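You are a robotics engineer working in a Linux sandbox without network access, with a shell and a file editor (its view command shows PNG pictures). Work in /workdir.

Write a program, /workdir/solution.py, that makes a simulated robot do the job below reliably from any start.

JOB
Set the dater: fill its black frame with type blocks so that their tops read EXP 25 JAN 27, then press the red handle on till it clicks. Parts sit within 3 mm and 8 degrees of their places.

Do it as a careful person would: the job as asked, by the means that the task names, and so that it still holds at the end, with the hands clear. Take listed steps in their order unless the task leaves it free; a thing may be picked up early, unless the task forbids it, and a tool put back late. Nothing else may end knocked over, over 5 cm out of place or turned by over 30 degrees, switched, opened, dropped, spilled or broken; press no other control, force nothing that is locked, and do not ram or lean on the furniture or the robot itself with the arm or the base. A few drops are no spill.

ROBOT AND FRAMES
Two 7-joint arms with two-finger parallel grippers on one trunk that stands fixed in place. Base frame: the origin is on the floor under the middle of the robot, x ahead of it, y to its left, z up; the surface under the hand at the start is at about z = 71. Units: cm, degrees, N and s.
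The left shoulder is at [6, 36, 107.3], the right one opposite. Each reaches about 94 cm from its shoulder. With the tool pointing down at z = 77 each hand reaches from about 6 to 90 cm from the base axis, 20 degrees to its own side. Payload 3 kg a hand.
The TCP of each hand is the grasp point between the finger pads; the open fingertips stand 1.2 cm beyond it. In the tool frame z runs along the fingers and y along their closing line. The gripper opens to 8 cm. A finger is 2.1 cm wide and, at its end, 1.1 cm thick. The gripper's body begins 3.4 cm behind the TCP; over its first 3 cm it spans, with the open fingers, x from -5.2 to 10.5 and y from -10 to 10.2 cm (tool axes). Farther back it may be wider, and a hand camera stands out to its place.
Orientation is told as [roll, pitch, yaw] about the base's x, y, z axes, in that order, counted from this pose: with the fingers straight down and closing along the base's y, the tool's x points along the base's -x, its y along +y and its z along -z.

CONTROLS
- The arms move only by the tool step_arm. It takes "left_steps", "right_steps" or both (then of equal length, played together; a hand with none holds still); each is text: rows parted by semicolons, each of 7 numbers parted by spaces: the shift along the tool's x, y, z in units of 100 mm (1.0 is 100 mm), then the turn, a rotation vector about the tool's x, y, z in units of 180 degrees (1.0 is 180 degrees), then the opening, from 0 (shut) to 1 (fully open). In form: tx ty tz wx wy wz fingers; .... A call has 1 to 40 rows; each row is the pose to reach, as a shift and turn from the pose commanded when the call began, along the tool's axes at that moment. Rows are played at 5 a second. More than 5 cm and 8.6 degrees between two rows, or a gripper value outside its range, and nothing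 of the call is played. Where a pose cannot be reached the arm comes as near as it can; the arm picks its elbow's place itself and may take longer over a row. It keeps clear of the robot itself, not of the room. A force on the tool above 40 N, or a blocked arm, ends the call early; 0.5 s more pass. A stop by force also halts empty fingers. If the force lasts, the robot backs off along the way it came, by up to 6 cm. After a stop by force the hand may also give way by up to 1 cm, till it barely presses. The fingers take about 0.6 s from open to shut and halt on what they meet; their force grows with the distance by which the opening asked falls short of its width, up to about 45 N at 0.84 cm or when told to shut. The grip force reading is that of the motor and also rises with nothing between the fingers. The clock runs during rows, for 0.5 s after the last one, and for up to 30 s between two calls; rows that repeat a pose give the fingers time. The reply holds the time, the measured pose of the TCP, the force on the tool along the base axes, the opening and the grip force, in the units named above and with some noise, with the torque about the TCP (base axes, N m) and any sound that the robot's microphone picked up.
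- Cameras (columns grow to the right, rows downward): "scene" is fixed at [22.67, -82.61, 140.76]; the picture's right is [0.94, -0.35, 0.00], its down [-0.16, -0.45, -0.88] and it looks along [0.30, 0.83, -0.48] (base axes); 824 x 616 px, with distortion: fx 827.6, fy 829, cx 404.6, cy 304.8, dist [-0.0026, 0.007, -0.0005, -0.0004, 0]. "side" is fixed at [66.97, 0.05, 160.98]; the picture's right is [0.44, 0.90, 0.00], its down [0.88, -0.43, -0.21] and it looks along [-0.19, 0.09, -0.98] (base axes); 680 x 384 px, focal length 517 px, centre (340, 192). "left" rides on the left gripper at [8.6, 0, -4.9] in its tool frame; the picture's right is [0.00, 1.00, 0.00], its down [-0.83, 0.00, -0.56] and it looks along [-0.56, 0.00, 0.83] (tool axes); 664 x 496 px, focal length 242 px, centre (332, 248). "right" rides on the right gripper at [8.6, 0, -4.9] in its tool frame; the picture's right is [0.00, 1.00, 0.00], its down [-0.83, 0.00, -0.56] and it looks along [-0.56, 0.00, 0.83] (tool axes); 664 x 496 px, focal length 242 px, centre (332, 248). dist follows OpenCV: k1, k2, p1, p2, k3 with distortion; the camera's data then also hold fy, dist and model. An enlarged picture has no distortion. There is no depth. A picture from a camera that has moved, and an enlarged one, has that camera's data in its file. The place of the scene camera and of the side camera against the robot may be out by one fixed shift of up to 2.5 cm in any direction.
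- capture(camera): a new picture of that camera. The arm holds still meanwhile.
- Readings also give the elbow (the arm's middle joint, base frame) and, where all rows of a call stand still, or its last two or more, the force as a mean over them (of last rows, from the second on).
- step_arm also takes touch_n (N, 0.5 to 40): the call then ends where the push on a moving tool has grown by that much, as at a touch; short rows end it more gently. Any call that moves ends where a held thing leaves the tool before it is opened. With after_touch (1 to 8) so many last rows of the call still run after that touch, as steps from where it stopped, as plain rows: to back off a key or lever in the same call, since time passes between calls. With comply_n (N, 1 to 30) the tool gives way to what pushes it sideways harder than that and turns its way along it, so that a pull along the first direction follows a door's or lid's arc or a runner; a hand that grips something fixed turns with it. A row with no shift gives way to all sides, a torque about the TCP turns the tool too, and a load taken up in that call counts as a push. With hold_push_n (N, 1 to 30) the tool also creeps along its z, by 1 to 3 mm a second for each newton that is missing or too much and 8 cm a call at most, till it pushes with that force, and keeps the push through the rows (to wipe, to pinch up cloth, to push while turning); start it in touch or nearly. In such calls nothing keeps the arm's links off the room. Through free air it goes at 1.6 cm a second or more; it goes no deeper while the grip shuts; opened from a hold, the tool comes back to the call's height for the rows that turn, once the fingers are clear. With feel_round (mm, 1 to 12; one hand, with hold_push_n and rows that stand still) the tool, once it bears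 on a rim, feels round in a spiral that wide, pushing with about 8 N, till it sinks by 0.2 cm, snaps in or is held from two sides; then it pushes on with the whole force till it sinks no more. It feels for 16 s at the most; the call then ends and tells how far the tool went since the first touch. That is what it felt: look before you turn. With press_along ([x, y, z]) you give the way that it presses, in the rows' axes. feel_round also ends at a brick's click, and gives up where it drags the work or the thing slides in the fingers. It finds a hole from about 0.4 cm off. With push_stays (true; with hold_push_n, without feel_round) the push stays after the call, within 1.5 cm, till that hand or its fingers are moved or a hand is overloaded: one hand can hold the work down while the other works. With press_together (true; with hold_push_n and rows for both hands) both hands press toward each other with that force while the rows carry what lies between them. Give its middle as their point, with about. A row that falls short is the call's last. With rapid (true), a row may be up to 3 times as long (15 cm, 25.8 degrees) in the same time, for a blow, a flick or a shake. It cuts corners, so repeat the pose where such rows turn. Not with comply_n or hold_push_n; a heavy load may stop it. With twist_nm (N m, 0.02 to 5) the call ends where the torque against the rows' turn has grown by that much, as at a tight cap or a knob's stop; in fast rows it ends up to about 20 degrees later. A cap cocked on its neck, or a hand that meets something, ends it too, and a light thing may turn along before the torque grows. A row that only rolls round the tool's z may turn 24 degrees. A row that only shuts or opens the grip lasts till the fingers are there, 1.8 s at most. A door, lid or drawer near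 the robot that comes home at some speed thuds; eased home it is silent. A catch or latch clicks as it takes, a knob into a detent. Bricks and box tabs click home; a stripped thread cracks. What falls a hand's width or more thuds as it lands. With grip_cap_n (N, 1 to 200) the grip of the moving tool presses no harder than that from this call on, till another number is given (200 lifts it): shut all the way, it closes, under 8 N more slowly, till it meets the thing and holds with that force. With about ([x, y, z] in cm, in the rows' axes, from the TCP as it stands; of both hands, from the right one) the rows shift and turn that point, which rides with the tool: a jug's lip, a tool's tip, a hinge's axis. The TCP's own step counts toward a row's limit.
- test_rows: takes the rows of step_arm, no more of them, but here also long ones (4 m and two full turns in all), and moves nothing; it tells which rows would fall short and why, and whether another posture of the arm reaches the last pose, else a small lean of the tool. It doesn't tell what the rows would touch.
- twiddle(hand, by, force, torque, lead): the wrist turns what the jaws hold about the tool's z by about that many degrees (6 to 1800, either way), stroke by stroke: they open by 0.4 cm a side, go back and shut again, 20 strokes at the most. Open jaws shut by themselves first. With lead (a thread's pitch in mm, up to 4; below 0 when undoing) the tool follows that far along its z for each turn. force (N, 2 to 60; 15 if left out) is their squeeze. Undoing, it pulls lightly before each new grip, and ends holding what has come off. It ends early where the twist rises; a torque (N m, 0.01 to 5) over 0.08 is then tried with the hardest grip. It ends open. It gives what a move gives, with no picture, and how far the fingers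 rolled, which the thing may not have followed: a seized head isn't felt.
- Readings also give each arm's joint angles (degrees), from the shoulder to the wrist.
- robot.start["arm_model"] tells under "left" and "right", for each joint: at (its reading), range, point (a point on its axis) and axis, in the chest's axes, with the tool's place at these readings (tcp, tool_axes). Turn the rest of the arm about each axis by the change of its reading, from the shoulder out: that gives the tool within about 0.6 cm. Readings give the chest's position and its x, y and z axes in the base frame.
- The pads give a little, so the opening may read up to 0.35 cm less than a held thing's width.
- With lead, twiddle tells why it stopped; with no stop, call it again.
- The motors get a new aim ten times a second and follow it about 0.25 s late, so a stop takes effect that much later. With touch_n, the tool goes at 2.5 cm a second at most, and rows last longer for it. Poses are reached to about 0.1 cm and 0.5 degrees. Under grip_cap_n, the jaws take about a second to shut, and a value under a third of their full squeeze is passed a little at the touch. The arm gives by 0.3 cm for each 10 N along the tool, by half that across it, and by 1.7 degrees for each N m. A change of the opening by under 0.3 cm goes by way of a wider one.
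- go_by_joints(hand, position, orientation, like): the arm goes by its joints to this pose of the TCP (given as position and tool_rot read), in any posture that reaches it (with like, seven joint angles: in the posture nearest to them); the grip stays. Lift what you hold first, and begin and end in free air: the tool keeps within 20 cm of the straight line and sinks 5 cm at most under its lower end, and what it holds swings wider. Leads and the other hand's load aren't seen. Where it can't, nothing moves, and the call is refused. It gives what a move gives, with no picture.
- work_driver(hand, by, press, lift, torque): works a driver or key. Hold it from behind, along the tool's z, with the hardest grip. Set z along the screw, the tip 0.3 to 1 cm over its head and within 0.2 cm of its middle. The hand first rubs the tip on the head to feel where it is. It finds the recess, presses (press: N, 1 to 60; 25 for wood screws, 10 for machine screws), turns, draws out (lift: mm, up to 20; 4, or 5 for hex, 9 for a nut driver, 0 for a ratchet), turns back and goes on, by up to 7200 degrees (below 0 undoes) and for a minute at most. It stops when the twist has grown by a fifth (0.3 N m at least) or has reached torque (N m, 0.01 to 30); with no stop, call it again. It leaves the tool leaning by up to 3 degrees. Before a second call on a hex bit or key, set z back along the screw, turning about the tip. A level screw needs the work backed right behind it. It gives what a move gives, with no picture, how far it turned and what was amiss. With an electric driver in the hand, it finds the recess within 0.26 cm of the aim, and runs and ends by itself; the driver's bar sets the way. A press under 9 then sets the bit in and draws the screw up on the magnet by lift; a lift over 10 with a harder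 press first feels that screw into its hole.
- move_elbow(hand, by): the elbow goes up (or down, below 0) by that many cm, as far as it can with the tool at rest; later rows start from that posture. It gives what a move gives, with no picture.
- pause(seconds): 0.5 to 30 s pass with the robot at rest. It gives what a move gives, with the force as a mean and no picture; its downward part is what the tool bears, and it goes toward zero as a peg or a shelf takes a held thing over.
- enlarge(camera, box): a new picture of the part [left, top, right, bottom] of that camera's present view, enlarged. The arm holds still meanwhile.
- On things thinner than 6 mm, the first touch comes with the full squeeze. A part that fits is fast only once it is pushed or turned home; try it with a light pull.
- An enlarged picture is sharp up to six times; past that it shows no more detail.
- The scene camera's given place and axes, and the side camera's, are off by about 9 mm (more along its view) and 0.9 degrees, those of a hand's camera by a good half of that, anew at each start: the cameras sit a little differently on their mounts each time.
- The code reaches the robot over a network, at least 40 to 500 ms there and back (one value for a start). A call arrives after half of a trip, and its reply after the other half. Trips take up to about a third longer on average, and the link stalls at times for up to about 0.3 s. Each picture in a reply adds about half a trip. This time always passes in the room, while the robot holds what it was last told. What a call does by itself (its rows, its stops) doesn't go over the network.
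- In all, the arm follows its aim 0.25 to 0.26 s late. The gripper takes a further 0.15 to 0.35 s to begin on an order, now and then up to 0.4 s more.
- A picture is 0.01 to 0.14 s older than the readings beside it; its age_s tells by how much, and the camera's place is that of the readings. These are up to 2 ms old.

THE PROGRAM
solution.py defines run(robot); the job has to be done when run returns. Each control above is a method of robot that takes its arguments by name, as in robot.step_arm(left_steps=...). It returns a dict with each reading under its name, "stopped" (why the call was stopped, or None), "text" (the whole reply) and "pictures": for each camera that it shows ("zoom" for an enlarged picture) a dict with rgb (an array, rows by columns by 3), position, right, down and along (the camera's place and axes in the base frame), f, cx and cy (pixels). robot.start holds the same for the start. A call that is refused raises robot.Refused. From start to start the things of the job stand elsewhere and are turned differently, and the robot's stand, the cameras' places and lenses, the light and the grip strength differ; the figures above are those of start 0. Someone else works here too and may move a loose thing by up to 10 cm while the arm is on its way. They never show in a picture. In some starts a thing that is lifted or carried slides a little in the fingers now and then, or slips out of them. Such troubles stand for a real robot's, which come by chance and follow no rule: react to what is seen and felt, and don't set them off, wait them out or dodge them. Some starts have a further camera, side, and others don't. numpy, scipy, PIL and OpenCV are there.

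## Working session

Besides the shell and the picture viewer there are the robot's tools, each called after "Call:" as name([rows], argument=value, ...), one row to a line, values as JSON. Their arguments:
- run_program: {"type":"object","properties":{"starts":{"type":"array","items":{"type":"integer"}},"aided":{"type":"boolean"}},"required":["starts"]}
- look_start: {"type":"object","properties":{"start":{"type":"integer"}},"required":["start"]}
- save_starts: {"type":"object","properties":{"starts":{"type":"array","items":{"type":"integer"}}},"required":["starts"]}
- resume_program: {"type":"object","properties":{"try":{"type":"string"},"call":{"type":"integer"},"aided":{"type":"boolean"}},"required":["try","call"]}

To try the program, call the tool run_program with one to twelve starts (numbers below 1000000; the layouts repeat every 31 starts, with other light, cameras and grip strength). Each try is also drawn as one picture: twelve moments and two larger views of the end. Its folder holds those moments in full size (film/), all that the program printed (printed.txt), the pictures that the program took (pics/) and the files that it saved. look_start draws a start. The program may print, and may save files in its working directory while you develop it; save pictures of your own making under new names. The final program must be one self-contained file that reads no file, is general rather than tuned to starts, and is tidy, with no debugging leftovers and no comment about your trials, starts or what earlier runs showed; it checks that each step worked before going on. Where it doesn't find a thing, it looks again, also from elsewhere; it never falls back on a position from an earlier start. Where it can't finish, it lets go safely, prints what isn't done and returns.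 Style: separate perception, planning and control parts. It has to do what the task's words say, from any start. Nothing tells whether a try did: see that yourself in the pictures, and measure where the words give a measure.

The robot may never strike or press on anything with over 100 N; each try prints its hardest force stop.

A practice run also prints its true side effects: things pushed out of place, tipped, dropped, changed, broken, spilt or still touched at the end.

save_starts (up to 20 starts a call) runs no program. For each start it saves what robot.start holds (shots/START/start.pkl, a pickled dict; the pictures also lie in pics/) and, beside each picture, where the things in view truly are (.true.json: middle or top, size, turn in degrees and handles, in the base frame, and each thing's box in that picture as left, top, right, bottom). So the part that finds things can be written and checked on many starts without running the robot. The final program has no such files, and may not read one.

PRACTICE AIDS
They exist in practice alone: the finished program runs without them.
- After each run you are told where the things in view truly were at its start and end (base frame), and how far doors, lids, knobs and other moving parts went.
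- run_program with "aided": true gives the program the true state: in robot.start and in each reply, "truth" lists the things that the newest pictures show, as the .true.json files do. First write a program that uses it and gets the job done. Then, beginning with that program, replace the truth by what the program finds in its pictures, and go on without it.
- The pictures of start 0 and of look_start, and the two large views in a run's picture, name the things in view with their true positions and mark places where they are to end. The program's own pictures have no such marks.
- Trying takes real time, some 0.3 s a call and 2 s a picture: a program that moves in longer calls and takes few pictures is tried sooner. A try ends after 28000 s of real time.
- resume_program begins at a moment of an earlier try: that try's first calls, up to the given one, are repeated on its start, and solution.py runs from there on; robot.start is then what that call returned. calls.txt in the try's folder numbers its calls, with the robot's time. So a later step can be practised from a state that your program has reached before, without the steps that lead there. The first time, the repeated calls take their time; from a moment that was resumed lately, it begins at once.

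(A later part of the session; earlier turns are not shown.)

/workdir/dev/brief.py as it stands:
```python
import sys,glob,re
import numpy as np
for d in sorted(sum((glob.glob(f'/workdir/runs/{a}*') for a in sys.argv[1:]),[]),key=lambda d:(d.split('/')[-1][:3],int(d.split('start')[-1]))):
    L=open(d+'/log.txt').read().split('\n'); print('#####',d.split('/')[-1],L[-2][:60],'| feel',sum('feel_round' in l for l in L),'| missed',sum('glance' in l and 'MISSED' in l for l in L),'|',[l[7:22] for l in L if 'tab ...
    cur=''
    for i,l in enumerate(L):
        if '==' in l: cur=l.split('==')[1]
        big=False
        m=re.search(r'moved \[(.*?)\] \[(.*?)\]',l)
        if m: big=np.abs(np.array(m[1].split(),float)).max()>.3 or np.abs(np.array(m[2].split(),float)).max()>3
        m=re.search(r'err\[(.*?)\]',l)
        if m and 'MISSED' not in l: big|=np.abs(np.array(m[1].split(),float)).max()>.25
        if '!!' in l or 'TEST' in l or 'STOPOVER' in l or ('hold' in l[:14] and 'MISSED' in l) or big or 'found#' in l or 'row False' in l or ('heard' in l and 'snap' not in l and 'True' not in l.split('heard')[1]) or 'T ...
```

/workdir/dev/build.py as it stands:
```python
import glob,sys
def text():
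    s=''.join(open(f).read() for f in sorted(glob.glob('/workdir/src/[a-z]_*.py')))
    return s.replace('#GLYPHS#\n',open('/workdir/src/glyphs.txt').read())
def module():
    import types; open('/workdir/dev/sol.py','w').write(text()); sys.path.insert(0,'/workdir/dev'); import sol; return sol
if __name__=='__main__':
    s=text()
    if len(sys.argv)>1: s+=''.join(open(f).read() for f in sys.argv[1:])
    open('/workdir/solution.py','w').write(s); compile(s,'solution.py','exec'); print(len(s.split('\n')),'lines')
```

Call:
run_program(starts=[3,9,12,13,14,15,17,18,19,20,21,22], aided=true)

```text
start 3: the program ran to its end; ended at 343 s after 257 calls; force stops 0; side effects: none; picture: runs/018_start3/film.png
truly, at the start (base frame, cm): exp type block middle [56.2, -11.9, 72.5], turned -29.0 degrees; two type block middle [45.8, -4.2, 72.5], turned -61.0 degrees; five type block middle [77.1, -0.8, 72.5], turned 16.0 degrees; jan type block middle [63.6, -11.6, 72.5], turned -157.0 degrees; two type block middle [67.0, -8.1, 72.5], turned -2.0 degrees; seven type block middle [64.1, -3.7, 72.5], turned 113.0 degrees; dater handle middle [74.2, 7.3, 73.8], turned 65.0 degrees; three type block middle [51.1, -11.9, 72.9], turned -135.0 degrees; dater frame middle [69.6, 14.5, 72.8], turned -135.0 degrees; kitchen scale tare button middle [65.0, -24.7, 72.9], slid to -0.0 (shut 0.0, open 0.2); one type block middle [53.0, -1.4, 72.9], turned -135.0 degrees; jun type block middle [58.9, -4.0, 72.9], turned -135.0 degrees; kitchen scale middle [75.0, -26.9, 71.9], turned -135.0 degrees; black marker pen middle [82.0, -2.6, 71.9], turned 135.0 degrees; marker cap middle [85.6, 0.7, 72.0], turned 134.0 degrees
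truly, at the end (base frame, cm): exp type block middle [73.3, 18.2, 73.1], turned -135.0 degrees; two type block middle [66.8, 11.6, 73.1], turned -135.0 degrees; five type block middle [70.3, 15.1, 73.1], turned -135.0 degrees; jan type block middle [68.6, 13.3, 73.1], turned -135.0 degrees; two type block middle [71.6, 16.4, 73.1], turned -135.0 degrees; seven type block middle [65.5, 10.2, 73.1], turned -135.0 degrees; dater handle middle [69.7, 14.5, 76.3], turned 45.0 degrees; dater frame middle [69.7, 14.5, 72.8], turned -135.0 degrees; jun type block middle [58.9, -4.0, 72.9], turned -135.0 degrees; marker cap middle [85.6, 0.7, 72.0], turned 134.0 degrees; black marker pen middle [82.0, -2.6, 71.9], turned 135.0 degrees; one type block middle [53.0, -1.4, 72.9], turned -135.0 degrees; three type block middle [51.1, -11.9, 72.9], turned -135.0 degrees; order card middle [83.8, -15.2, 71.0], turned -47.0 degrees; kitchen scale tare button middle [65.0, -24.7, 72.9], slid to -0.0 (shut 0.0, open 0.2)
truly, parts that move: kitchen scale tare button slides from 0 (shut) to 2 (open) mm: -0 at the start, -0 to -0 on the way, -0 at the end; right front corner flap tab turns from 0 (shut) to 60 (open) degrees: 0 at the start, 0 to 0 on the way, 0 at the end; right front corner flap turns from 0 (shut) to 90 (open) degrees: 0 at the start, 0 to 0 on the way, 0 at the end; top cabinet drawer slides from 0 (shut) to 455 (open) mm: 0 at the start, 0 to 0 on the way, 0 at the end
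The dater reads EXP 25 JAN 27 and its handle is on.

start 9: the program ran to its end; ended at 389 s after 262 calls; force stops 0; side effects: none; picture: runs/018_start9/film.png
truly, at the start (base frame, cm): exp type block middle [50.9, -16.0, 72.5], turned -69.0 degrees; two type block middle [56.7, -3.8, 72.6], turned -149.0 degrees; five type block middle [35.9, -4.6, 72.5], turned 114.0 degrees; jan type block middle [53.5, -8.4, 72.5], turned 82.0 degrees; two type block middle [43.7, 1.4, 72.5], turned 154.0 degrees; seven type block middle [58.1, -14.3, 72.5], turned -149.0 degrees; dater handle middle [69.0, 3.0, 73.8], turned 73.0 degrees; kitchen scale tare button middle [57.9, -24.7, 72.9], slid to -0.0 (shut 0.0, open 0.2); dater frame middle [62.6, 14.5, 72.8], turned -135.0 degrees; three type block middle [44.0, -11.9, 72.9], turned -135.0 degrees; kitchen scale middle [67.9, -26.9, 71.9], turned -135.0 degrees; jun type block middle [51.8, -4.0, 72.9], turned -135.0 degrees; one type block middle [46.0, -1.4, 72.9], turned -135.0 degrees; order card middle [76.7, -15.2, 71.0], turned -47.0 degrees; black marker pen middle [74.9, -2.6, 71.9], turned 135.0 degrees; marker cap middle [78.6, 0.7, 72.0], turned 134.0 degrees
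truly, at the end (base frame, cm): exp type block middle [66.3, 18.2, 73.1], turned -135.0 degrees; two type block middle [64.6, 16.4, 73.1], turned -135.0 degrees; five type block middle [63.2, 15.1, 73.1], turned -135.0 degrees; jan type block middle [61.5, 13.3, 73.1], turned -135.0 degrees; two type block middle [59.7, 11.6, 73.1], turned -135.0 degrees; seven type block middle [58.5, 10.3, 73.1], turned -135.0 degrees; dater handle middle [62.6, 14.5, 76.3], turned -135.0 degrees; dater frame middle [62.6, 14.5, 72.8], turned -135.0 degrees; jun type block middle [51.8, -4.0, 72.9], turned -135.0 degrees; marker cap middle [78.6, 0.7, 72.0], turned 134.0 degrees; black marker pen middle [74.9, -2.6, 71.9], turned 135.0 degrees; one type block middle [46.0, -1.4, 72.9], turned -135.0 degrees; three type block middle [44.0, -11.9, 72.9], turned -135.0 degrees; order card middle [76.7, -15.2, 71.0], turned -47.0 degrees; kitchen scale tare button middle [57.9, -24.7, 72.9], slid to -0.0 (shut 0.0, open 0.2)
truly, parts that move: kitchen scale tare button slides from 0 (shut) to 2 (open) mm: -0 at the start, -0 to -0 on the way, -0 at the end; right front corner flap tab turns from 0 (shut) to 60 (open) degrees: 0 at the start, 0 to 0 on the way, 0 at the end
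The dater reads EXP 25 JAN 27 and its handle is on.

start 12: the program ran to its end; ended at 568 s after 332 calls; force stops 0; side effects: none; picture: runs/018_start12/film.png
truly, at the start (base frame, cm): exp type block middle [58.3, -11.7, 72.9], turned -135.0 degrees; two type block middle [84.4, -0.6, 72.5], turned -105.0 degrees; five type block middle [59.7, 4.9, 72.5], turned 139.0 degrees; jan type block middle [79.6, 4.7, 72.5], turned 120.0 degrees; two type block middle [62.6, -24.2, 72.5], turned -19.0 degrees; seven type block middle [67.0, 2.4, 72.5], turned 139.0 degrees; dater handle middle [69.0, -15.0, 73.8], turned -162.0 degrees; dater frame middle [73.2, 11.0, 72.8], turned -135.0 degrees; kitchen scale tare button middle [68.5, -28.2, 72.9], slid to -0.0 (shut 0.0, open 0.2); three type block middle [54.6, -15.4, 72.9], turned -135.0 degrees; one type block middle [56.6, -4.9, 72.9], turned -135.0 degrees; jun type block middle [62.4, -7.6, 72.9], turned -135.0 degrees; kitchen scale middle [78.5, -30.4, 71.9], turned -135.0 degrees
truly, at the end (base frame, cm): exp type block middle [76.9, 14.6, 73.1], turned -135.0 degrees; two type block middle [75.1, 12.8, 73.1], turned -135.0 degrees; five type block middle [73.8, 11.6, 73.1], turned -135.0 degrees; jan type block middle [72.1, 9.8, 73.1], turned -135.0 degrees; two type block middle [70.3, 8.0, 73.1], turned -135.0 degrees; seven type block middle [69.1, 6.7, 73.1], turned -135.0 degrees; dater handle middle [73.2, 10.9, 76.3], turned -135.0 degrees; dater frame middle [73.2, 10.9, 72.8], turned -135.0 degrees; jun type block middle [62.4, -7.6, 72.9], turned -135.0 degrees; marker cap middle [89.2, -2.8, 72.0], turned 134.0 degrees; black marker pen middle [85.6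, -6.1, 71.9], turned 135.0 degrees; one type block middle [56.6, -4.9, 72.9], turned -135.0 degrees; three type block middle [54.6, -15.4, 72.9], turned -135.0 degrees; order card middle [87.3, -18.7, 71.0], turned -47.0 degrees; kitchen scale tare button middle [68.5, -28.2, 72.9], slid to -0.0 (shut 0.0, open 0.2)
truly, parts that move: kitchen scale tare button slides from 0 (shut) to 2 (open) mm: -0 at the start, -0 to -0 on the way, -0 at the end; top cabinet drawer slides from 0 (shut) to 455 (open) mm: 0 at the start, 0 to 0 on the way, 0 at the end; right front corner flap tab turns from 0 (shut) to 60 (open) degrees: 0 at the start, 0 to 0 on the way, 0 at the end; right front corner flap turns from 0 (shut) to 90 (open) degrees: 0 at the start, 0 to 0 on the way, 0 at the end
The dater reads EXP 25 JAN 27 and its handle is on.

start 13: the program ran to its end; ended at 404 s after 267 calls; force stops 0; side effects: none; picture: runs/018_start13/film.png
truly, at the start (base frame, cm): exp type block middle [65.7, -11.1, 72.5], turned 116.0 degrees; two type block middle [62.4, -18.1, 72.5], turned 23.0 degrees; five type block middle [63.3, 1.3, 72.5], turned -102.0 degrees; jan type block middle [55.4, -19.9, 72.5], turned 110.0 degrees; two type block middle [71.2, -6.4, 72.5], turned 64.0 degrees; seven type block middle [66.0, -2.0, 72.5], turned -143.0 degrees; dater handle middle [77.6, 4.4, 73.8], turned -160.0 degrees; three type block middle [47.5, -15.4, 72.9], turned -135.0 degrees; jun type block middle [55.4, -7.6, 72.9], turned -135.0 degrees; kitchen scale tare button middle [61.5, -28.2, 72.9], slid to -0.0 (shut 0.0, open 0.2); one type block middle [49.5, -4.9, 72.9], turned -135.0 degrees; kitchen scale middle [71.4, -30.4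, 71.9], turned -135.0 degrees; black marker pen middle [78.5, -6.1, 71.9], turned 135.0 degrees; order card middle [80.3, -18.7, 71.0], turned -47.0 degrees; dater frame middle [66.1, 11.0, 72.8], turned -135.0 degrees; marker cap middle [82.1, -2.8, 72.0], turned 134.0 degrees
truly, at the end (base frame, cm): exp type block middle [69.8, 14.7, 73.1], turned -135.0 degrees; two type block middle [63.3, 8.2, 73.1], turned -135.0 degrees; five type block middle [66.8, 11.7, 73.1], turned -135.0 degrees; jan type block middle [65.0, 9.9, 73.1], turned -135.0 degrees; two type block middle [68.1, 13.0, 73.1], turned -135.0 degrees; seven type block middle [62.0, 6.9, 73.1], turned -135.0 degrees; dater handle middle [66.1, 11.0, 76.3], turned -135.0 degrees; dater frame middle [66.1, 11.0, 72.8], turned -135.0 degrees; jun type block middle [55.4, -7.6, 72.9], turned -135.0 degrees; marker cap middle [82.1, -2.8, 72.0], turned 134.0 degrees; black marker pen middle [78.5, -6.1, 71.9], turned 135.0 degrees; one type block middle [49.5, -4.9, 72.9], turned -135.0 degrees; three type block middle [47.5, -15.4, 72.9], turned -135.0 degrees; order card middle [80.3, -18.7, 71.0], turned -47.0 degrees; kitchen scale tare button middle [61.5, -28.2, 72.9], slid to -0.0 (shut 0.0, open 0.2)
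truly, parts that move: kitchen scale tare button slides from 0 (shut) to 2 (open) mm: -0 at the start, -0 to -0 on the way, -0 at the end; right front corner flap tab turns from 0 (shut) to 60 (open) degrees: 0 at the start, 0 to 0 on the way, 0 at the end; right front corner flap turns from 0 (shut) to 90 (open) degrees: 0 at the start, 0 to 0 on the way, 0 at the end; top cabinet drawer slides from 0 (shut) to 455 (open) mm: 0 at the start, 0 to 0 on the way, 0 at the end
The dater reads EXP 25 JAN 27 and its handle is on.

start 14: the program ran to its end; ended at 410 s after 240 calls; force stops 0; side effects: none; picture: runs/018_start14/film.png
truly, at the start (base frame, cm): exp type block middle [68.2, 6.6, 72.5], turned 178.0 degrees; two type block middle [59.1, -0.6, 72.5], turned -60.0 degrees; five type block middle [48.5, -7.6, 72.5], turned 124.0 degrees; jan type block middle [54.5, 15.4, 72.5], turned 135.0 degrees; two type block middle [53.9, -4.9, 72.5], turned -83.0 degrees; seven type block middle [62.3, 2.8, 72.5], turned 23.0 degrees; dater handle middle [68.7, 18.4, 73.8], turned -137.0 degrees; kitchen scale tare button middle [57.9, -17.6, 72.9], slid to -0.0 (shut 0.0, open 0.2); kitchen scale middle [67.9, -19.8, 71.9], turned -135.0 degrees; dater frame middle [62.6, 21.6, 72.8], turned -135.0 degrees; three type block middle [44.0, -4.8, 72.9], turned -135.0 degrees; jun type block middle [51.8, 3.1, 72.9], turned -135.0 degrees; one type block middle [46.0, 5.7, 72.9], turned -135.0 degrees; order card middle [76.7, -8.1, 71.0], turned -47.0 degrees; black marker pen middle [74.9, 4.5, 71.9], turned 135.0 degrees; card offcut middle [84.1, -17.7, 71.0], turned -115.0 degrees
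truly, at the end (base frame, cm): exp type block middle [66.2, 25.3, 73.1], turned -135.0 degrees; two type block middle [64.5, 23.5, 73.1], turned -135.0 degrees; five type block middle [63.2, 22.2, 73.1], turned -135.0 degrees; jan type block middle [61.4, 20.5, 73.1], turned -135.0 degrees; two type block middle [59.7, 18.7, 73.1], turned -135.0 degrees; seven type block middle [58.4, 17.4, 73.1], turned -135.0 degrees; dater handle middle [62.5, 21.6, 76.3], turned -135.0 degrees; dater frame middle [62.5, 21.6, 72.8], turned -135.0 degrees; jun type block middle [51.8, 3.1, 72.9], turned -135.0 degrees; marker cap middle [78.6, 7.8, 72.0], turned 134.0 degrees; black marker pen middle [74.9, 4.5, 71.9], turned 135.0 degrees; one type block middle [46.0, 5.7, 72.9], turned -135.0 degrees; three type block middle [44.0, -4.8, 72.9], turned -135.0 degrees; order card middle [76.7, -8.1, 71.0], turned -47.0 degrees; kitchen scale tare button middle [57.9, -17.6, 72.9], slid to -0.0 (shut 0.0, open 0.2)
truly, parts that move: kitchen scale tare button slides from 0 (shut) to 2 (open) mm: -0 at the start, -0 to -0 on the way, -0 at the end; top cabinet drawer slides from 0 (shut) to 455 (open) mm: 0 at the start, 0 to 0 on the way, 0 at the end; right front corner flap tab turns from 0 (shut) to 60 (open) degrees: 0 at the start, 0 to 0 on the way, 0 at the end
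The dater reads EXP 25 JAN 27 and its handle is on.

start 15: the program ran to its end; ended at 381 s after 254 calls; force stops 0; side effects: none; picture: runs/018_start15/film.png
truly, at the start (base frame, cm): exp type block middle [55.4, -10.6, 72.5], turned -124.0 degrees; two type block middle [51.6, 16.7, 72.5], turned -40.0 degrees; five type block middle [50.9, -9.7, 72.5], turned 122.0 degrees; jan type block middle [75.3, 22.9, 72.5], turned -78.0 degrees; two type block middle [40.6, 6.5, 72.5], turned -110.0 degrees; seven type block middle [56.0, -0.3, 72.5], turned 122.0 degrees; dater handle middle [70.4, 14.3, 73.8], turned -80.0 degrees; kitchen scale middle [67.9, -19.8, 71.9], turned -135.0 degrees; kitchen scale tare button middle [57.9, -17.6, 72.9], slid to -0.0 (shut 0.0, open 0.2); dater frame middle [62.6, 21.6, 72.8], turned -135.0 degrees; order card middle [76.7, -8.1, 71.0], turned -47.0 degrees; rubber stamp middle [86.3, -28.3, 74.9], turned -131.0 degrees; card offcut middle [84.1, -17.7, 71.0], turned -115.0 degrees; ink pad middle [79.5, -37.1, 71.8], turned -135.0 degrees; one type block middle [46.0, 5.7, 72.9], turned -135.0 degrees; black marker pen middle [74.9, 4.5, 71.9], turned 135.0 degrees
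truly, at the end (base frame, cm): exp type block middle [66.2, 25.2, 73.1], turned -135.0 degrees; two type block middle [64.5, 23.4, 73.1], turned -135.0 degrees; five type block middle [63.2, 22.1, 73.1], turned -135.0 degrees; jan type block middle [61.4, 20.4, 73.1], turned -135.0 degrees; two type block middle [59.7, 18.6, 73.1], turned -135.0 degrees; seven type block middle [58.4, 17.3, 73.1], turned -135.0 degrees; dater handle middle [62.6, 21.5, 76.3], turned 45.0 degrees; dater frame middle [62.6, 21.5, 72.8], turned -135.0 degrees; jun type block middle [51.8, 3.1, 72.9], turned -135.0 degrees; marker cap middle [78.6, 7.8, 72.0], turned 134.0 degrees; black marker pen middle [74.9, 4.5, 71.9], turned 135.0 degrees; one type block middle [46.0, 5.7, 72.9], turned -135.0 degrees; three type block middle [44.0, -4.8, 72.9], turned -135.0 degrees; order card middle [76.7, -8.1, 71.0], turned -47.0 degrees; kitchen scale tare button middle [57.9, -17.6, 72.9], slid to -0.0 (shut 0.0, open 0.2)
truly, parts that move: kitchen scale tare button slides from 0 (shut) to 2 (open) mm: -0 at the start, -0 to -0 on the way, -0 at the end; top cabinet drawer slides from 0 (shut) to 455 (open) mm: 0 at the start, 0 to 0 on the way, 0 at the end; right front corner flap tab turns from 0 (shut) to 60 (open) degrees: 0 at the start, 0 to 0 on the way, 0 at the end; right front corner flap turns from 0 (shut) to 90 (open) degrees: 0 at the start, 0 to 0 on the way, 0 at the end; right front corner flap turns from 0 (shut) to 90 (open) degrees: 0 at the start, 0 to 0 on the way, 0 at the end; right front corner flap turns from 0 (shut) to 90 (open) degrees: 0 at the start, 0 to 0 on the way, 0 at the end
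The dater reads EXP 25 JAN 27 and its handle is on.

start 17: the program ran to its end; ended at 267 s after 203 calls; force stops 0; side effects: none; picture: runs/018_start17/film.png
truly, at the start (base frame, cm): exp type block middle [46.9, -11.5, 72.5], turned 24.0 degrees; two type block middle [64.1, 6.1, 72.5], turned 133.0 degrees; five type block middle [59.8, 3.5, 72.5], turned 157.0 degrees; jan type block middle [35.3, 2.2, 72.5], turned 54.0 degrees; two type block middle [52.0, -5.0, 72.5], turned -32.0 degrees; seven type block middle [64.7, 1.7, 72.5], turned 100.0 degrees; dater handle middle [74.0, 23.7, 73.8], turned -137.0 degrees; kitchen scale tare button middle [54.4, -21.1, 72.9], slid to -0.0 (shut 0.0, open 0.2); kitchen scale middle [64.3, -23.3, 71.9], turned -135.0 degrees; dater frame middle [59.0, 18.0, 72.8], turned -135.0 degrees; jun type block middle [48.3, -0.5, 72.9], turned -135.0 degrees; order card middle [73.2, -11.7, 71.0], turned -47.0 degrees; three type block middle [40.4, -8.3, 72.9], turned -135.0 degrees; black marker pen middle [71.4, 0.9, 71.9], turned 135.0 degrees; one type block middle [42.4, 2.1, 72.9], turned -135.0 degrees; card offcut middle [80.6, -21.2, 71.0], turned -115.0 degrees
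truly, at the end (base frame, cm): exp type block middle [46.9, -11.5, 72.5], turned 24.0 degrees; two type block middle [61.0, 19.9, 73.1], turned -135.0 degrees; five type block middle [59.7, 18.7, 73.1], turned -135.0 degrees; jan type block middle [35.3, 2.2, 72.5], turned 54.0 degrees; two type block middle [56.1, 15.1, 73.1], turned -135.0 degrees; seven type block middle [58.9, 5.0, 72.1], turned 168.0 degrees; dater handle middle [74.0, 23.7, 73.8], turned -137.0 degrees; black marker pen middle [71.4, 0.9, 71.9], turned 135.0 degrees; order card middle [73.2, -11.7, 71.0], turned -47.0 degrees; marker cap middle [75.0, 4.3, 72.0], turned 134.0 degrees; kitchen scale middle [64.3, -23.3, 71.9], turned -135.0 degrees; kitchen scale tare button middle [54.4, -21.1, 72.9], slid to -0.0 (shut 0.0, open 0.2); jun type block middle [48.2, -0.5, 72.9], turned -135.0 degrees; card offcut middle [80.6, -21.2, 71.0], turned -115.0 degrees; one type block middle [42.4, 2.1, 72.9], turned -135.0 degrees; three type block middle [40.4, -8.3, 72.9], turned -135.0 degrees
truly, parts that move: kitchen scale tare button slides from 0 (shut) to 2 (open) mm: -0 at the start, -0 to -0 on the way, -0 at the end; right front corner flap turns from 0 (shut) to 90 (open) degrees: 0 at the start, 0 to 0 on the way, 0 at the end; right front corner flap tab turns from 0 (shut) to 60 (open) degrees: 0 at the start, 0 to 0 on the way, 0 at the end
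Stopped because there is no way to get hold of the 7 block. Not done: setting the EXP block, setting the JAN block, setting the 7 block, pressing the handle on.

start 18: the program ran to its end; ended at 400 s after 250 calls; force stops 0; side effects: none; picture: runs/018_start18/film.png
truly, at the start (base frame, cm): exp type block middle [64.0, -0.1, 72.5], turned 105.0 degrees; two type block middle [71.5, 6.5, 72.5], turned -165.0 degrees; five type block middle [64.7, 9.7, 72.5], turned -1.0 degrees; jan type block middle [56.8, 16.3, 72.5], turned -122.0 degrees; two type block middle [37.4, -3.2, 72.5], turned -91.0 degrees; seven type block middle [50.9, -12.7, 72.5], turned 44.0 degrees; dater handle middle [77.3, 16.6, 73.8], turned 74.0 degrees; kitchen scale tare button middle [57.9, -24.7, 72.9], slid to -0.0 (shut 0.0, open 0.2); jun type block middle [51.8, -4.0, 72.9], turned -135.0 degrees; three type block middle [44.0, -11.9, 72.9], turned -135.0 degrees; kitchen scale middle [67.9, -26.9, 71.9], turned -135.0 degrees; one type block middle [46.0, -1.4, 72.9], turned -135.0 degrees; black marker pen middle [74.9, -2.6, 71.9], turned 135.0 degrees; order card middle [76.7, -15.2, 71.0], turned -47.0 degrees; marker cap middle [78.6, 0.7, 72.0], turned 134.0 degrees; dater frame middle [62.6, 14.5, 72.8], turned -135.0 degrees
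truly, at the end (base frame, cm): exp type block middle [66.2, 18.2, 73.1], turned -135.0 degrees; two type block middle [64.5, 16.4, 73.1], turned -136.0 degrees; five type block middle [63.3, 15.1, 73.1], turned -135.0 degrees; jan type block middle [61.5, 13.4, 73.1], turned -135.0 degrees; two type block middle [59.7, 11.6, 73.1], turned -135.0 degrees; seven type block middle [58.4, 10.4, 73.1], turned -135.0 degrees; dater handle middle [62.6, 14.5, 76.3], turned 45.0 degrees; dater frame middle [62.6, 14.5, 72.8], turned -135.0 degrees; jun type block middle [51.8, -4.0, 72.9], turned -135.0 degrees; marker cap middle [78.6, 0.7, 72.0], turned 134.0 degrees; black marker pen middle [74.9, -2.6, 71.9], turned 135.0 degrees; one type block middle [46.0, -1.4, 72.9], turned -135.0 degrees; three type block middle [44.0, -11.9, 72.9], turned -135.0 degrees; order card middle [76.7, -15.2, 71.0], turned -47.0 degrees; kitchen scale tare button middle [57.9, -24.7, 72.9], slid to -0.0 (shut 0.0, open 0.2)
truly, parts that move: kitchen scale tare button slides from 0 (shut) to 2 (open) mm: -0 at the start, -0 to -0 on the way, -0 at the end; top cabinet drawer slides from 0 (shut) to 455 (open) mm: 0 at the start, 0 to 0 on the way, 0 at the end; right front corner flap tab turns from 0 (shut) to 60 (open) degrees: 0 at the start, 0 to 0 on the way, 0 at the end; right front corner flap turns from 0 (shut) to 90 (open) degrees: 0 at the start, 0 to 0 on the way, 0 at the end; right front corner flap turns from 0 (shut) to 90 (open) degrees: 0 at the start, 0 to 0 on the way, 0 at the end; front wall turns from 0 (shut) to 90 (open) degrees: 0 at the start, 0 to 0 on the way, 0 at the end
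The dater reads EXP 25 JAN 27 and its handle is on.

start 19: the program ran to its end; ended at 379 s after 274 calls; force stops 0; side effects: none; picture: runs/018_start19/film.png
truly, at the start (base frame, cm): exp type block middle [60.7, -10.9, 72.5], turned 25.0 degrees; two type block middle [70.3, 16.5, 72.5], turned 157.0 degrees; five type block middle [62.5, -1.9, 72.5], turned 115.0 degrees; jan type block middle [61.7, 20.4, 72.5], turned 154.0 degrees; two type block middle [71.2, 1.5, 72.5], turned -136.0 degrees; seven type block middle [56.2, 15.9, 72.5], turned -75.0 degrees; dater handle middle [77.7, 11.9, 73.8], turned -101.0 degrees; kitchen scale tare button middle [65.0, -17.6, 72.9], slid to -0.0 (shut 0.0, open 0.2); three type block middle [51.1, -4.8, 72.9], turned -135.0 degrees; dater frame middle [69.6, 21.6, 72.8], turned -135.0 degrees; jun type block middle [58.9, 3.1, 72.9], turned -135.0 degrees; one type block middle [53.0, 5.7, 72.9], turned -135.0 degrees; kitchen scale middle [75.0, -19.8, 71.9], turned -135.0 degrees; order card middle [83.8, -8.1, 71.0], turned -47.0 degrees; black marker pen middle [82.0, 4.5, 71.9], turned 135.0 degrees
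truly, at the end (base frame, cm): exp type block middle [73.4, 25.3, 73.1], turned -135.0 degrees; two type block middle [71.6, 23.5, 73.1], turned -135.0 degrees; five type block middle [70.3, 22.2, 73.1], turned -135.0 degrees; jan type block middle [68.6, 20.5, 73.1], turned -135.0 degrees; two type block middle [66.7, 18.7, 73.1], turned -135.0 degrees; seven type block middle [65.4, 17.4, 73.1], turned -135.0 degrees; dater handle middle [69.7, 21.6, 76.3], turned -135.0 degrees; dater frame middle [69.7, 21.6, 72.8], turned -135.0 degrees; jun type block middle [58.9, 3.1, 72.9], turned -135.0 degrees; marker cap middle [85.6, 7.8, 72.0], turned 134.0 degrees; black marker pen middle [82.0, 4.5, 71.9], turned 135.0 degrees; one type block middle [53.0, 5.7, 72.9], turned -135.0 degrees; three type block middle [51.1, -4.8, 72.9], turned -135.0 degrees; order card middle [83.8, -8.1, 71.0], turned -47.0 degrees; kitchen scale tare button middle [65.0, -17.6, 72.9], slid to -0.0 (shut 0.0, open 0.2)
truly, parts that move: kitchen scale tare button slides from 0 (shut) to 2 (open) mm: -0 at the start, -0 to -0 on the way, -0 at the end; right front corner flap tab turns from 0 (shut) to 60 (open) degrees: 0 at the start, 0 to 0 on the way, 0 at the end; top cabinet drawer slides from 0 (shut) to 455 (open) mm: 0 at the start, 0 to 0 on the way, 0 at the end; right front corner flap turns from 0 (shut) to 90 (open) degrees: 0 at the start, 0 to 0 on the way, 0 at the end
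The dater reads EXP 25 JAN 27 and its handle is on.

start 20: the program ran to its end; ended at 384 s after 245 calls; force stops 0; side effects: none; picture: runs/018_start20/film.png
truly, at the start (base frame, cm): exp type block middle [56.7, 12.2, 72.5], turned 132.0 degrees; two type block middle [65.3, -7.5, 72.5], turned 100.0 degrees; five type block middle [64.9, 8.6, 72.5], turned 155.0 degrees; jan type block middle [61.9, 0.9, 72.7], turned -8.0 degrees; two type block middle [67.7, 0.4, 72.5], turned -13.0 degrees; seven type block middle [55.1, -10.1, 72.5], turned -79.0 degrees; dater handle middle [74.6, 8.9, 73.8], turned 32.0 degrees; three type block middle [47.5, -8.3, 72.9], turned -135.0 degrees; kitchen scale tare button middle [61.5, -21.1, 72.9], slid to -0.0 (shut 0.0, open 0.2); jun type block middle [55.4, -0.5, 72.9], turned -135.0 degrees; dater frame middle [66.1, 18.0, 72.8], turned -135.0 degrees; one type block middle [49.5, 2.1, 72.9], turned -135.0 degrees; kitchen scale middle [71.4, -23.3, 71.9], turned -135.0 degrees; order card middle [80.3, -11.7, 71.0], turned -47.0 degrees; black marker pen middle [78.5, 1.0, 71.9], turned 135.0 degrees; marker cap middle [82.1, 4.3, 72.0], turned 134.0 degrees
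truly, at the end (base frame, cm): exp type block middle [69.7, 21.7, 73.1], turned -135.0 degrees; two type block middle [63.2, 15.1, 73.1], turned -135.0 degrees; five type block middle [66.7, 18.7, 73.1], turned -135.0 degrees; jan type block middle [64.9, 16.9, 73.1], turned -135.0 degrees; two type block middle [68.0, 20.0, 73.1], turned -135.0 degrees; seven type block middle [61.9, 13.8, 73.1], turned -135.0 degrees; dater handle middle [66.1, 18.1, 76.3], turned 45.0 degrees; dater frame middle [66.1, 18.1, 72.8], turned -135.0 degrees; jun type block middle [55.4, -0.5, 72.9], turned -135.0 degrees; marker cap middle [82.1, 4.3, 72.0], turned 134.0 degrees; black marker pen middle [78.5, 1.0, 71.9], turned 135.0 degrees; one type block middle [49.5, 2.1, 72.9], turned -135.0 degrees; three type block middle [47.5, -8.3, 72.9], turned -135.0 degrees; order card middle [80.3, -11.7, 71.0], turned -47.0 degrees; kitchen scale tare button middle [61.5, -21.1, 72.9], slid to -0.0 (shut 0.0, open 0.2)
truly, parts that move: kitchen scale tare button slides from 0 (shut) to 2 (open) mm: -0 at the start, -0 to -0 on the way, -0 at the end; right front corner flap tab turns from 0 (shut) to 60 (open) degrees: 0 at the start, 0 to 0 on the way, 0 at the end; right front corner flap turns from 0 (shut) to 90 (open) degrees: 0 at the start, 0 to 0 on the way, 0 at the end
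The dater reads EXP 25 JAN 27 and its handle is on.

start 21: the program ran to its end; ended at 373 s after 278 calls; force stops 0; side effects: none; picture: runs/018_start21/film.png
truly, at the start (base frame, cm): exp type block middle [82.8, 14.1, 72.5], turned 64.0 degrees; two type block middle [80.0, 23.0, 72.5], turned -100.0 degrees; five type block middle [75.8, 17.5, 72.5], turned -72.0 degrees; jan type block middle [59.5, -2.0, 72.5], turned 76.0 degrees; two type block middle [50.3, 3.0, 72.9], turned -135.0 degrees; seven type block middle [50.8, 8.4, 72.5], turned 41.0 degrees; dater handle middle [71.8, 2.2, 73.8], turned -140.0 degrees; kitchen scale tare button middle [68.5, -14.1, 72.9], slid to -0.0 (shut 0.0, open 0.2); kitchen scale middle [78.5, -16.2, 71.9], turned -135.0 degrees; three type block middle [54.6, -1.3, 72.9], turned -135.0 degrees; dater frame middle [73.2, 25.1, 72.8], turned -135.0 degrees; jun type block middle [62.4, 6.6, 72.9], turned -135.0 degrees; ink pad middle [90.1, -33.6, 71.8], turned -135.0 degrees; one type block middle [56.6, 9.2, 72.9], turned -135.0 degrees; order card middle [87.3, -4.6, 71.0], turned -47.0 degrees; rubber stamp middle [96.9, -24.7, 74.9], turned -131.0 degrees
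truly, at the end (base frame, cm): exp type block middle [76.9, 28.7, 73.1], turned -135.0 degrees; two type block middle [75.2, 27.0, 73.1], turned -135.0 degrees; five type block middle [73.9, 25.7, 73.1], turned -135.0 degrees; jan type block middle [72.2, 24.0, 73.1], turned -135.0 degrees; two type block middle [70.3, 22.2, 73.1], turned -135.0 degrees; seven type block middle [69.1, 21.0, 73.1], turned -135.0 degrees; dater handle middle [73.2, 25.1, 76.3], turned -135.0 degrees; dater frame middle [73.2, 25.1, 72.8], turned -135.0 degrees; jun type block middle [62.4, 6.6, 72.9], turned -135.0 degrees; marker cap middle [89.2, 11.3, 72.0], turned 134.0 degrees; black marker pen middle [85.6, 8.0, 71.9], turned 135.0 degrees; one type block middle [56.6, 9.2, 72.9], turned -135.0 degrees; three type block middle [54.6, -1.3, 72.9], turned -135.0 degrees; order card middle [87.3, -4.6, 71.0], turned -47.0 degrees; kitchen scale tare button middle [68.5, -14.1, 72.9], slid to -0.0 (shut 0.0, open 0.2)
truly, parts that move: kitchen scale tare button slides from 0 (shut) to 2 (open) mm: -0 at the start, -0 to -0 on the way, -0 at the end; top cabinet drawer slides from 0 (shut) to 455 (open) mm: 0 at the start, 0 to 0 on the way, 0 at the end; right front corner flap tab turns from 0 (shut) to 60 (open) degrees: 0 at the start, 0 to 0 on the way, 0 at the end
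The dater reads EXP 25 JAN 27 and its handle is on.

start 22: the program ran to its end; ended at 423 s after 250 calls; force stops 0; side effects: none; picture: runs/018_start22/film.png
truly, at the start (base frame, cm): exp type block middle [58.3, -4.6, 72.9], turned -135.0 degrees; two type block middle [72.5, 7.5, 72.5], turned 29.0 degrees; five type block middle [66.9, -9.9, 72.5], turned 147.0 degrees; jan type block middle [74.5, -3.0, 72.5], turned 11.0 degrees; two type block middle [76.1, 11.8, 72.5], turned 105.0 degrees; seven type block middle [57.7, 8.4, 72.5], turned 56.0 degrees; dater handle middle [86.4, 17.7, 73.8], turned -142.0 degrees; three type block middle [54.6, -8.3, 72.9], turned -135.0 degrees; jun type block middle [62.4, -0.5, 72.9], turned -135.0 degrees; one type block middle [56.6, 2.1, 72.9], turned -135.0 degrees; kitchen scale tare button middle [68.5, -21.1, 72.9], slid to -0.0 (shut 0.0, open 0.2); dater frame middle [73.2, 18.0, 72.8], turned -135.0 degrees; kitchen scale middle [78.5, -23.3, 71.9], turned -135.0 degrees
truly, at the end (base frame, cm): exp type block middle [76.8, 21.8, 73.1], turned -135.0 degrees; two type block middle [70.3, 15.3, 73.1], turned -135.0 degrees; five type block middle [73.8, 18.8, 73.1], turned -135.0 degrees; jan type block middle [72.1, 17.0, 73.1], turned -135.0 degrees; two type block middle [75.1, 20.1, 73.1], turned -135.0 degrees; seven type block middle [69.0, 14.0, 73.1], turned -135.0 degrees; dater handle middle [73.2, 18.1, 76.3], turned -135.0 degrees; dater frame middle [73.2, 18.1, 72.8], turned -135.0 degrees; jun type block middle [62.4, -0.5, 72.9], turned -135.0 degrees; marker cap middle [89.2, 4.3, 72.0], turned 134.0 degrees; black marker pen middle [85.6, 1.0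, 71.9], turned 135.0 degrees; one type block middle [56.6, 2.1, 72.9], turned -135.0 degrees; three type block middle [54.6, -8.3, 72.9], turned -135.0 degrees; order card middle [87.3, -11.7, 71.0], turned -47.0 degrees; kitchen scale tare button middle [68.5, -21.1, 72.9], slid to -0.0 (shut 0.0, open 0.2)
truly, parts that move: kitchen scale tare button slides from 0 (shut) to 2 (open) mm: -0 at the start, -0 to -0 on the way, -0 at the end; top cabinet drawer slides from 0 (shut) to 455 (open) mm: 0 at the start, 0 to 0 on the way, 0 at the end; right front corner flap tab turns from 0 (shut) to 60 (open) degrees: 0 at the start, 0 to 0 on the way, 0 at the end; right front corner flap turns from 0 (shut) to 90 (open) degrees: 0 at the start, 0 to 0 on the way, 0 at the end; right front corner flap turns from 0 (shut) to 90 (open) degrees: 0 at the start, 0 to 0 on the way, 0 at the end
The dater reads EXP 25 JAN 27 and its handle is on.
```

```bash
cd /workdir; python3 dev/brief.py 018 | cut -c1-200; tail -32 runs/018_start17/log.txt | cut -c1-230
```

```text
##### 018_start3  342.7 end calls 257 real 464 cpu 68 | feel 2 | missed 1 | ['table 70.97 fra'] ['0.023']
##### 018_start9  389.1 end calls 262 real 491 cpu 70 | feel 1 | missed 2 | ['table 70.99 fra'] ['0.018']
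 2 4      151.9 !! search 2 near None
 2 4      169.9    found#111 ['[64.41 16.41 74.58 | -135.0 t1.2]', '[43.63 1.49 73.99 | 154.1 t0.7]']
 JAN 3    321.4   hold#212 MISSED [61.29 13.39 77.96 | -135.1 t0.3]  err[-0.02 -0.01  0.36] yaw-0.1 tilt 0
 JAN 3    329.3   hold#220 MISSED [61.47 13.35 74.97 | -135.0 t0.3]  err[-0.03  0.04  0.37] yaw0.0 tilt 0
##### 018_start12  568.0 end calls 332 real 628 cpu 95 | feel 1 | missed 4 | ['table 70.94 fra'] ['0.020']
 2 1       94.5   plan STOPOVER cost 12.1 fitter open 2.6 tool [83.87 -0.54 73.79 | 165.5 l30.2] grasp [-0.  -0.6 -0.2] goal [74.50 0.50 73.94 | -100.0 t0.0]
 JAN 3    443.9   plan STOPOVER cost 10.4 fitter open 4.0 tool [82.50 10.11 73.75 | -151.1 l19.8] grasp [ 0.   0.  -0.2] goal [74.50 0.50 73.94 | 120.0 t0.0]
##### 018_start13  403.9 end calls 267 real 488 cpu 66 | feel 1 | missed 3 | ['table 70.93 fra'] ['0.022']
 2 1       82.7 !! Dropped the part slipped out of the fingers in play
 2 1       82.7 !! search 2 near [70.72 -2.91 80.44]
 2 1       86.2    found#58 ['[62.44 -17.91 74.05 | 23.2 t0.4]', '[71.22 -6.15 73.97 | 65.8 t0.2]']
 2 4      217.4   hold#142 moved [ 0.02 -0.03  0.33] [0.1 0.5 0.1] [63.25 8.09 77.74 | -134.9 t0.6]  err[-0.03 -0.   -0.06] yaw0.1 tilt 1
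##### 018_start14  410.2 end calls 240 real 470 cpu 64 | feel 0 | missed 2 | ['table 70.99 fra'] ['0.022']
##### 018_start15  380.5 end calls 254 real 489 cpu 64 | feel 0 | missed 5 | ['table 70.97 fra'] ['0.024']
 EXP 0    246.9 !! search EXP near [ 55.32 -10.71  73.97]
 EXP 0    251.1    found#169 ['[60.00 -6.48 73.97 | -132.8 t0.3]']
##### 018_start17  266.6 end calls 203 real 394 cpu 56 | feel 0 | missed 2 | ['table 70.98 fra'] ['0.022']
 7 5      179.3 !! Dropped the part slipped out of the fingers in play
 7 5      179.3 !! search 7 near [56.72 10.67 80.35]
 7 5      196.8    found#154 ['[58.59 3.43 72.22 | 167.1 t90.3]']
 7 5      218.5   plan STOPOVER cost 14.1 fitter open 2.6 tool [58.74 4.21 73.31 | -102.5 l55.0] grasp [-0.  -1.2 -0.8] goal [61.00 3.50 73.98 | 160.0 t0.0]
 7 5      245.1 !! Setback the fingers met something on their way down in pick
 7 5      266.6 !! Unfinished there is no way to get hold of the 7 block in plan
##### 018_start18  399.9 end calls 250 real 487 cpu 65 | feel 1 | missed 1 | ['table 70.98 fra'] ['0.024']
##### 018_start19  379.2 end calls 274 real 504 cpu 69 | feel 1 | missed 7 | ['table 70.96 fra'] ['0.026']
 EXP 0    240.8 !! search EXP near [ 60.66 -10.81  73.96]
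 EXP 0    244.2    found#177 ['[66.56 -4.94 74.00 | 26.4 t0.1]']
##### 018_start20  384.1 end calls 245 real 482 cpu 68 | feel 2 | missed 2 | ['table 70.97 fra'] ['0.022']
##### 018_start21  373.2 end calls 278 real 506 cpu 71 | feel 2 | missed 0 | ['table 70.99 fra'] ['0.020']
 EXP 0    223.2   plan STOPOVER cost 8.7 fitter open 4.0 tool [82.82 14.19 73.82 | -25.5 l10.2] grasp [ 0.   0.  -0.2] goal [76.00 17.00 73.99 | 60.0 t0.0]
##### 018_start22  422.6 end calls 250 real 523 cpu 74 | feel 0 | missed 3 | ['table 70.96 fra'] ['0.016']
 122.1   glance#98 5 seen [59.67 18.57 74.56 | -135.5 t1.6] res 43 err[-0.08 -0.14 -0.04] yaw-0.5 tilt 0
 122.1 == 2 4
 126.8   glance#102 2 seen [51.91 -5.11 73.99 | -32.2 t0.2] res 51 err[-0.09 -0.12 -0.01] yaw-0.2 tilt 0
 126.8   plan final cost 0.1 fitter open 3.4 tool [51.91 -5.11 73.79 | -32.2 l0.2] grasp [ 0.   0.  -0.2] goal [56.06 15.03 74.57 | -135.0 t0.0]
 130.1   glance#105 2 seen [51.94 -5.12 73.95 | -31.9 t0.7] res 46 err[-0.05 -0.12 -0.05] yaw0.1 tilt 0
 137.7   grip 2 gap 2.11 at [52.00 -5.17 73.74 | -31.9 l0.7]
 146.9   hold#116 moved [-0.07 -0.03 -0.14] [ 0.7  0.6 -0.3] [56.01 15.02 78.14 | -134.8 t0.8]  err[-0.09 -0.06 -0.06] yaw0.2 tilt 1
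 150.9    #120 {'touch_n': 4.0} [56.09, 15.03, 75.28] [-0.1, 0.6, -0.1] 2.11 ['stopped in row 10 (left hand): the force on the tool changed by as much as was asked; the commanded pose now l']
 152.3    #122 {'touch_n': 4.0} [56.09, 15.07, 74.73] [-1.5, 0.5, -0.2] 2.11 ['stopped in row 4 (left hand): the force on the tool changed by as much as was asked; the commanded pose now li']
 152.3   touch at [-0.05 -0.05  0.5 ]
 152.3   hold#123 moved [0.   0.01 0.01] [-0.1 -0.1  0.1] [56.08 15.10 75.06 | -135.0 t0.2]  err[-0.01 -0.01 -0.04] yaw0.0 tilt 0
 152.3   in True [-0.06 -0.03  0.49]
 155.6   glance#126 2 seen [56.07 15.10 74.56 | -135.0 t0.8] res 44 err[-0.04 -0.02 -0.04] yaw0.0 tilt 0
 155.6 == 7 5
 159.0   glance#130 7 seen [64.72 1.70 74.01 | 100.4 t1.3] res 52 err[ 0.03 -0.03  0.01] yaw0.4 tilt 0
 159.0   plan final cost 1.1 fitter open 3.4 tool [64.61 2.29 73.79 | -79.6 l1.3] grasp [ 0.6 -0.  -0.2] goal [54.79 13.76 74.57 | -135.0 t0.0]
 165.5   glance#133 7 seen [64.65 1.70 73.94 | 100.1 t0.5] res 45 err[-0.05 -0.02 -0.06] yaw0.1 tilt 0
 173.5   grip 7 gap 2.09 at [64.53 2.36 73.69 | -79.8 l0.5]
 179.3    #141 {} [56.72, 10.67, 80.35] [0.1, 0.3, 0.3] 0.04 ['stopped in row 17 (left hand): the held thing left the tool; the commanded pose is now the measured one']
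 179.3 !! Dropped the part slipped out of the fingers in play
 179.3 !! search 7 near [56.72 10.67 80.35]
 196.8    found#154 ['[58.59 3.43 72.22 | 167.1 t90.3]']
 199.4   glance#157 7 seen [58.57 3.43 72.11 | 167.5 t90.0] res 39 err[-0.   -0.1   0.01] yaw-0.5 tilt 90
 218.5   plan STOPOVER cost 14.1 fitter open 2.6 tool [58.74 4.21 73.31 | -102.5 l55.0] grasp [-0.  -1.2 -0.8] goal [61.00 3.50 73.98 | 160.0 t0.0]
 225.5   glance#172 7 MISSED [58.57 3.43 72.11 | 167.5 t90.0] res 39 err[-0.   -0.1   0.01] yaw-0.5 tilt 90
 233.3   glance#178 7 seen [58.49 3.47 72.07 | 167.7 t90.0] res 37 err[-0.09 -0.06 -0.03] yaw-0.5 tilt 90
 243.9    #184 {'touch_n': 4.0} [58.67, 4.26, 75.18] [0.2, -0.7, 0.8] 2.61 ['stopped in row 16 (left hand): the force on the tool changed by as much as was asked; the commanded pose now l']
 245.1    #186 {'touch_n': 4.0} [58.63, 4.26, 75.16] [-0.3, 0.1, 1.2] 2.61 ['stopped in row 2 (left hand): the force on the tool changed by as much as was asked; the commanded pose now li']
 245.1 !! Setback the fingers met something on their way down in pick
 254.1   glance#193 7 seen [58.51 3.47 72.08 | 167.6 t90.0] res 37 err[-0.07 -0.07 -0.02] yaw-0.6 tilt 90
 266.6 !! Unfinished there is no way to get hold of the 7 block in plan
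 266.6 end calls 203 real 394 cpu 56
```

View /workdir/runs/018_start17/film.png

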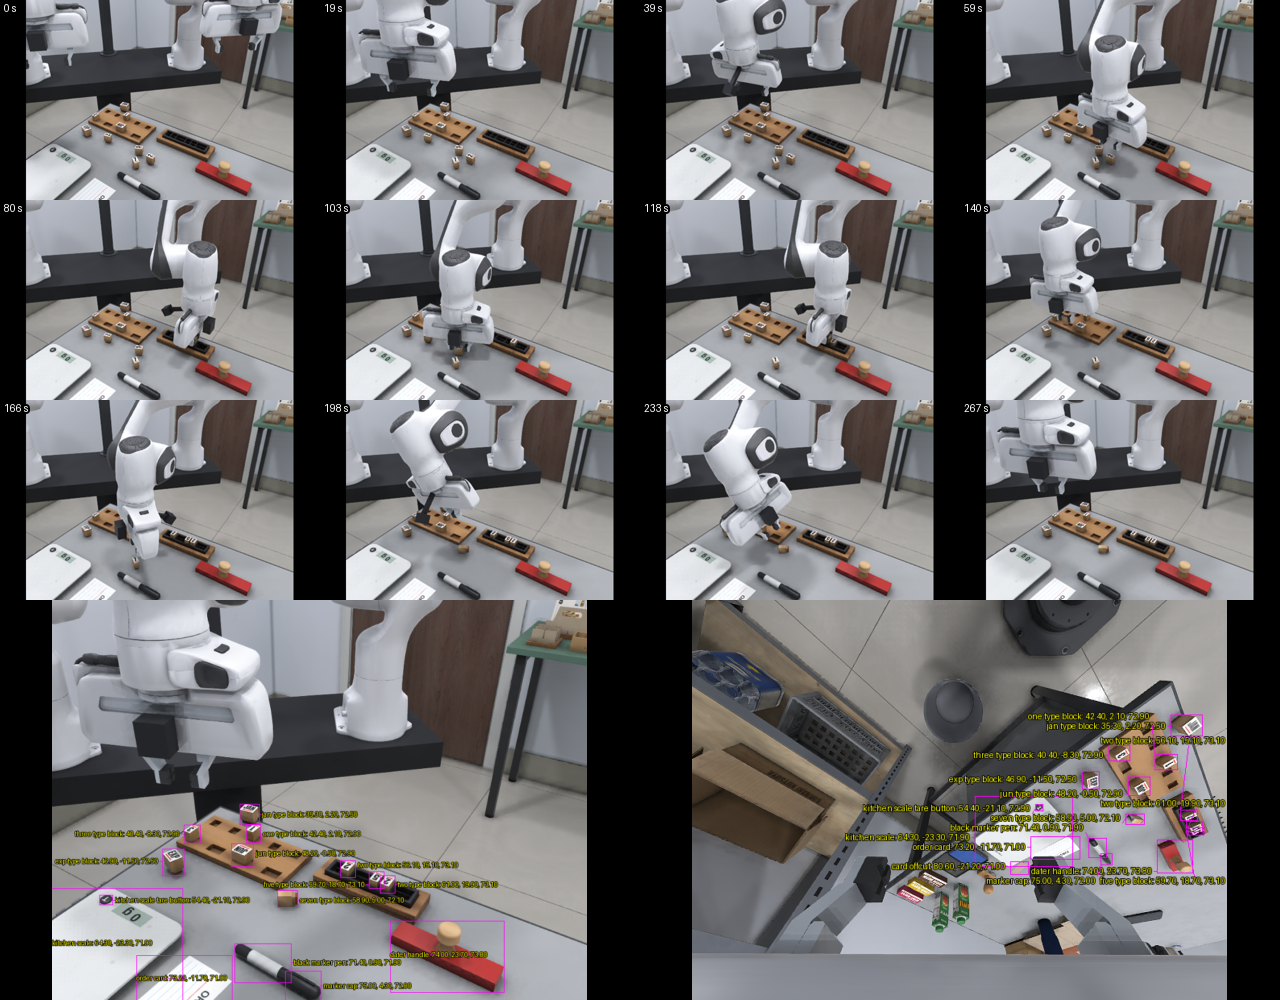

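```bash
cd /workdir && cat > solution.py <<'E'
import cv2, numpy as np
def run(robot):
    ims=[]
    for cam,box in (("scene",[200,230,520,470]),("left",[150,100,514,372])):
        r=robot.enlarge(camera=cam,box=box); ims.append(cv2.resize(r["pictures"]["zoom"]["rgb"],(800,600)))
    cv2.imwrite("both.png",np.hstack(ims)[:,:,::-1])
E
sed -n 180,188p runs/018_start17/calls.txt
```

```text
180 238.8 s step_arm
181 238.8 s test_rows
182 240.0 s step_arm
183 240.1 s test_rows
184 243.9 s step_arm
185 244.0 s test_rows
186 245.1 s step_arm
187 246.6 s step_arm
188 247.8 s step_arm
```

Call:
resume_program(try="018_start17", call=186)

```text
start 17: the program ran to its end; ended at 244 s after 2 calls; force stops 0; side effects: none; picture: runs/019_start17/film.png
truly, at the start (base frame, cm): exp type block middle [46.9, -11.5, 72.5], turned 24.0 degrees; two type block middle [64.1, 6.1, 72.5], turned 133.0 degrees; five type block middle [59.8, 3.5, 72.5], turned 157.0 degrees; jan type block middle [35.3, 2.2, 72.5], turned 54.0 degrees; two type block middle [52.0, -5.0, 72.5], turned -32.0 degrees; seven type block middle [64.7, 1.7, 72.5], turned 100.0 degrees; dater handle middle [74.0, 23.7, 73.8], turned -137.0 degrees; kitchen scale tare button middle [54.4, -21.1, 72.9], slid to -0.0 (shut 0.0, open 0.2); kitchen scale middle [64.3, -23.3, 71.9], turned -135.0 degrees; dater frame middle [59.0, 18.0, 72.8], turned -135.0 degrees; jun type block middle [48.3, -0.5, 72.9], turned -135.0 degrees; order card middle [73.2, -11.7, 71.0], turned -47.0 degrees; three type block middle [40.4, -8.3, 72.9], turned -135.0 degrees; black marker pen middle [71.4, 0.9, 71.9], turned 135.0 degrees; one type block middle [42.4, 2.1, 72.9], turned -135.0 degrees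; card offcut middle [80.6, -21.2, 71.0], turned -115.0 degrees
truly, at the end (base frame, cm): exp type block middle [46.9, -11.5, 72.5], turned 24.0 degrees; two type block middle [60.9, 19.9, 73.1], turned -135.0 degrees; five type block middle [59.7, 18.7, 73.1], turned -135.0 degrees; jan type block middle [35.3, 2.2, 72.5], turned 54.0 degrees; two type block middle [56.1, 15.1, 73.1], turned -135.0 degrees; seven type block middle [59.4, 8.5, 72.5], turned 171.0 degrees; dater handle middle [74.0, 23.7, 73.8], turned -137.0 degrees; jun type block middle [48.3, -0.5, 72.9], turned -136.0 degrees; black marker pen middle [71.4, 0.9, 71.9], turned 135.0 degrees; dater frame middle [59.0, 18.0, 72.8], turned -135.0 degrees; one type block middle [42.4, 2.1, 72.9], turned -135.0 degrees; marker cap middle [75.0, 4.3, 72.0], turned 134.0 degrees; order card middle [73.2, -11.7, 71.0], turned -47.0 degrees; three type block middle [40.4, -8.3, 72.9], turned -135.0 degrees; kitchen scale tare button middle [54.4, -21.1, 72.9], slid to -0.0 (shut 0.0, open 0.2); top cabinet drawer middle [67.4, 1.9, 50.3], slid to 0.0 (shut 0.0, open 45.5)
truly, parts that move: kitchen scale tare button slides from 0 (shut) to 2 (open) mm: -0 at the start, -0 to -0 on the way, -0 at the end; right front corner flap turns from 0 (shut) to 90 (open) degrees: 0 at the start, 0 to 0 on the way, 0 at the end; top cabinet drawer slides from 0 (shut) to 455 (open) mm: 0 at the start, 0 to 0 on the way, 0 at the end
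```

```bash
cd /workdir && ls runs/019_start17 runs/019_start17/film; cp runs/019_start17/both.png dev/t1.png; python3 dev/build.py dev/hooks.py
```

```text
runs/019_start17:
both.png
calls.txt
film
film.png
pics
printed.txt
solution.py

runs/019_start17/film:
00_0s.png
01_19s.png
02_30s.png
03_54s.png
04_72s.png
05_93s.png
06_109s.png
07_131s.png
08_155s.png
09_186s.png
10_209s.png
11_244s.png
1890 lines
```

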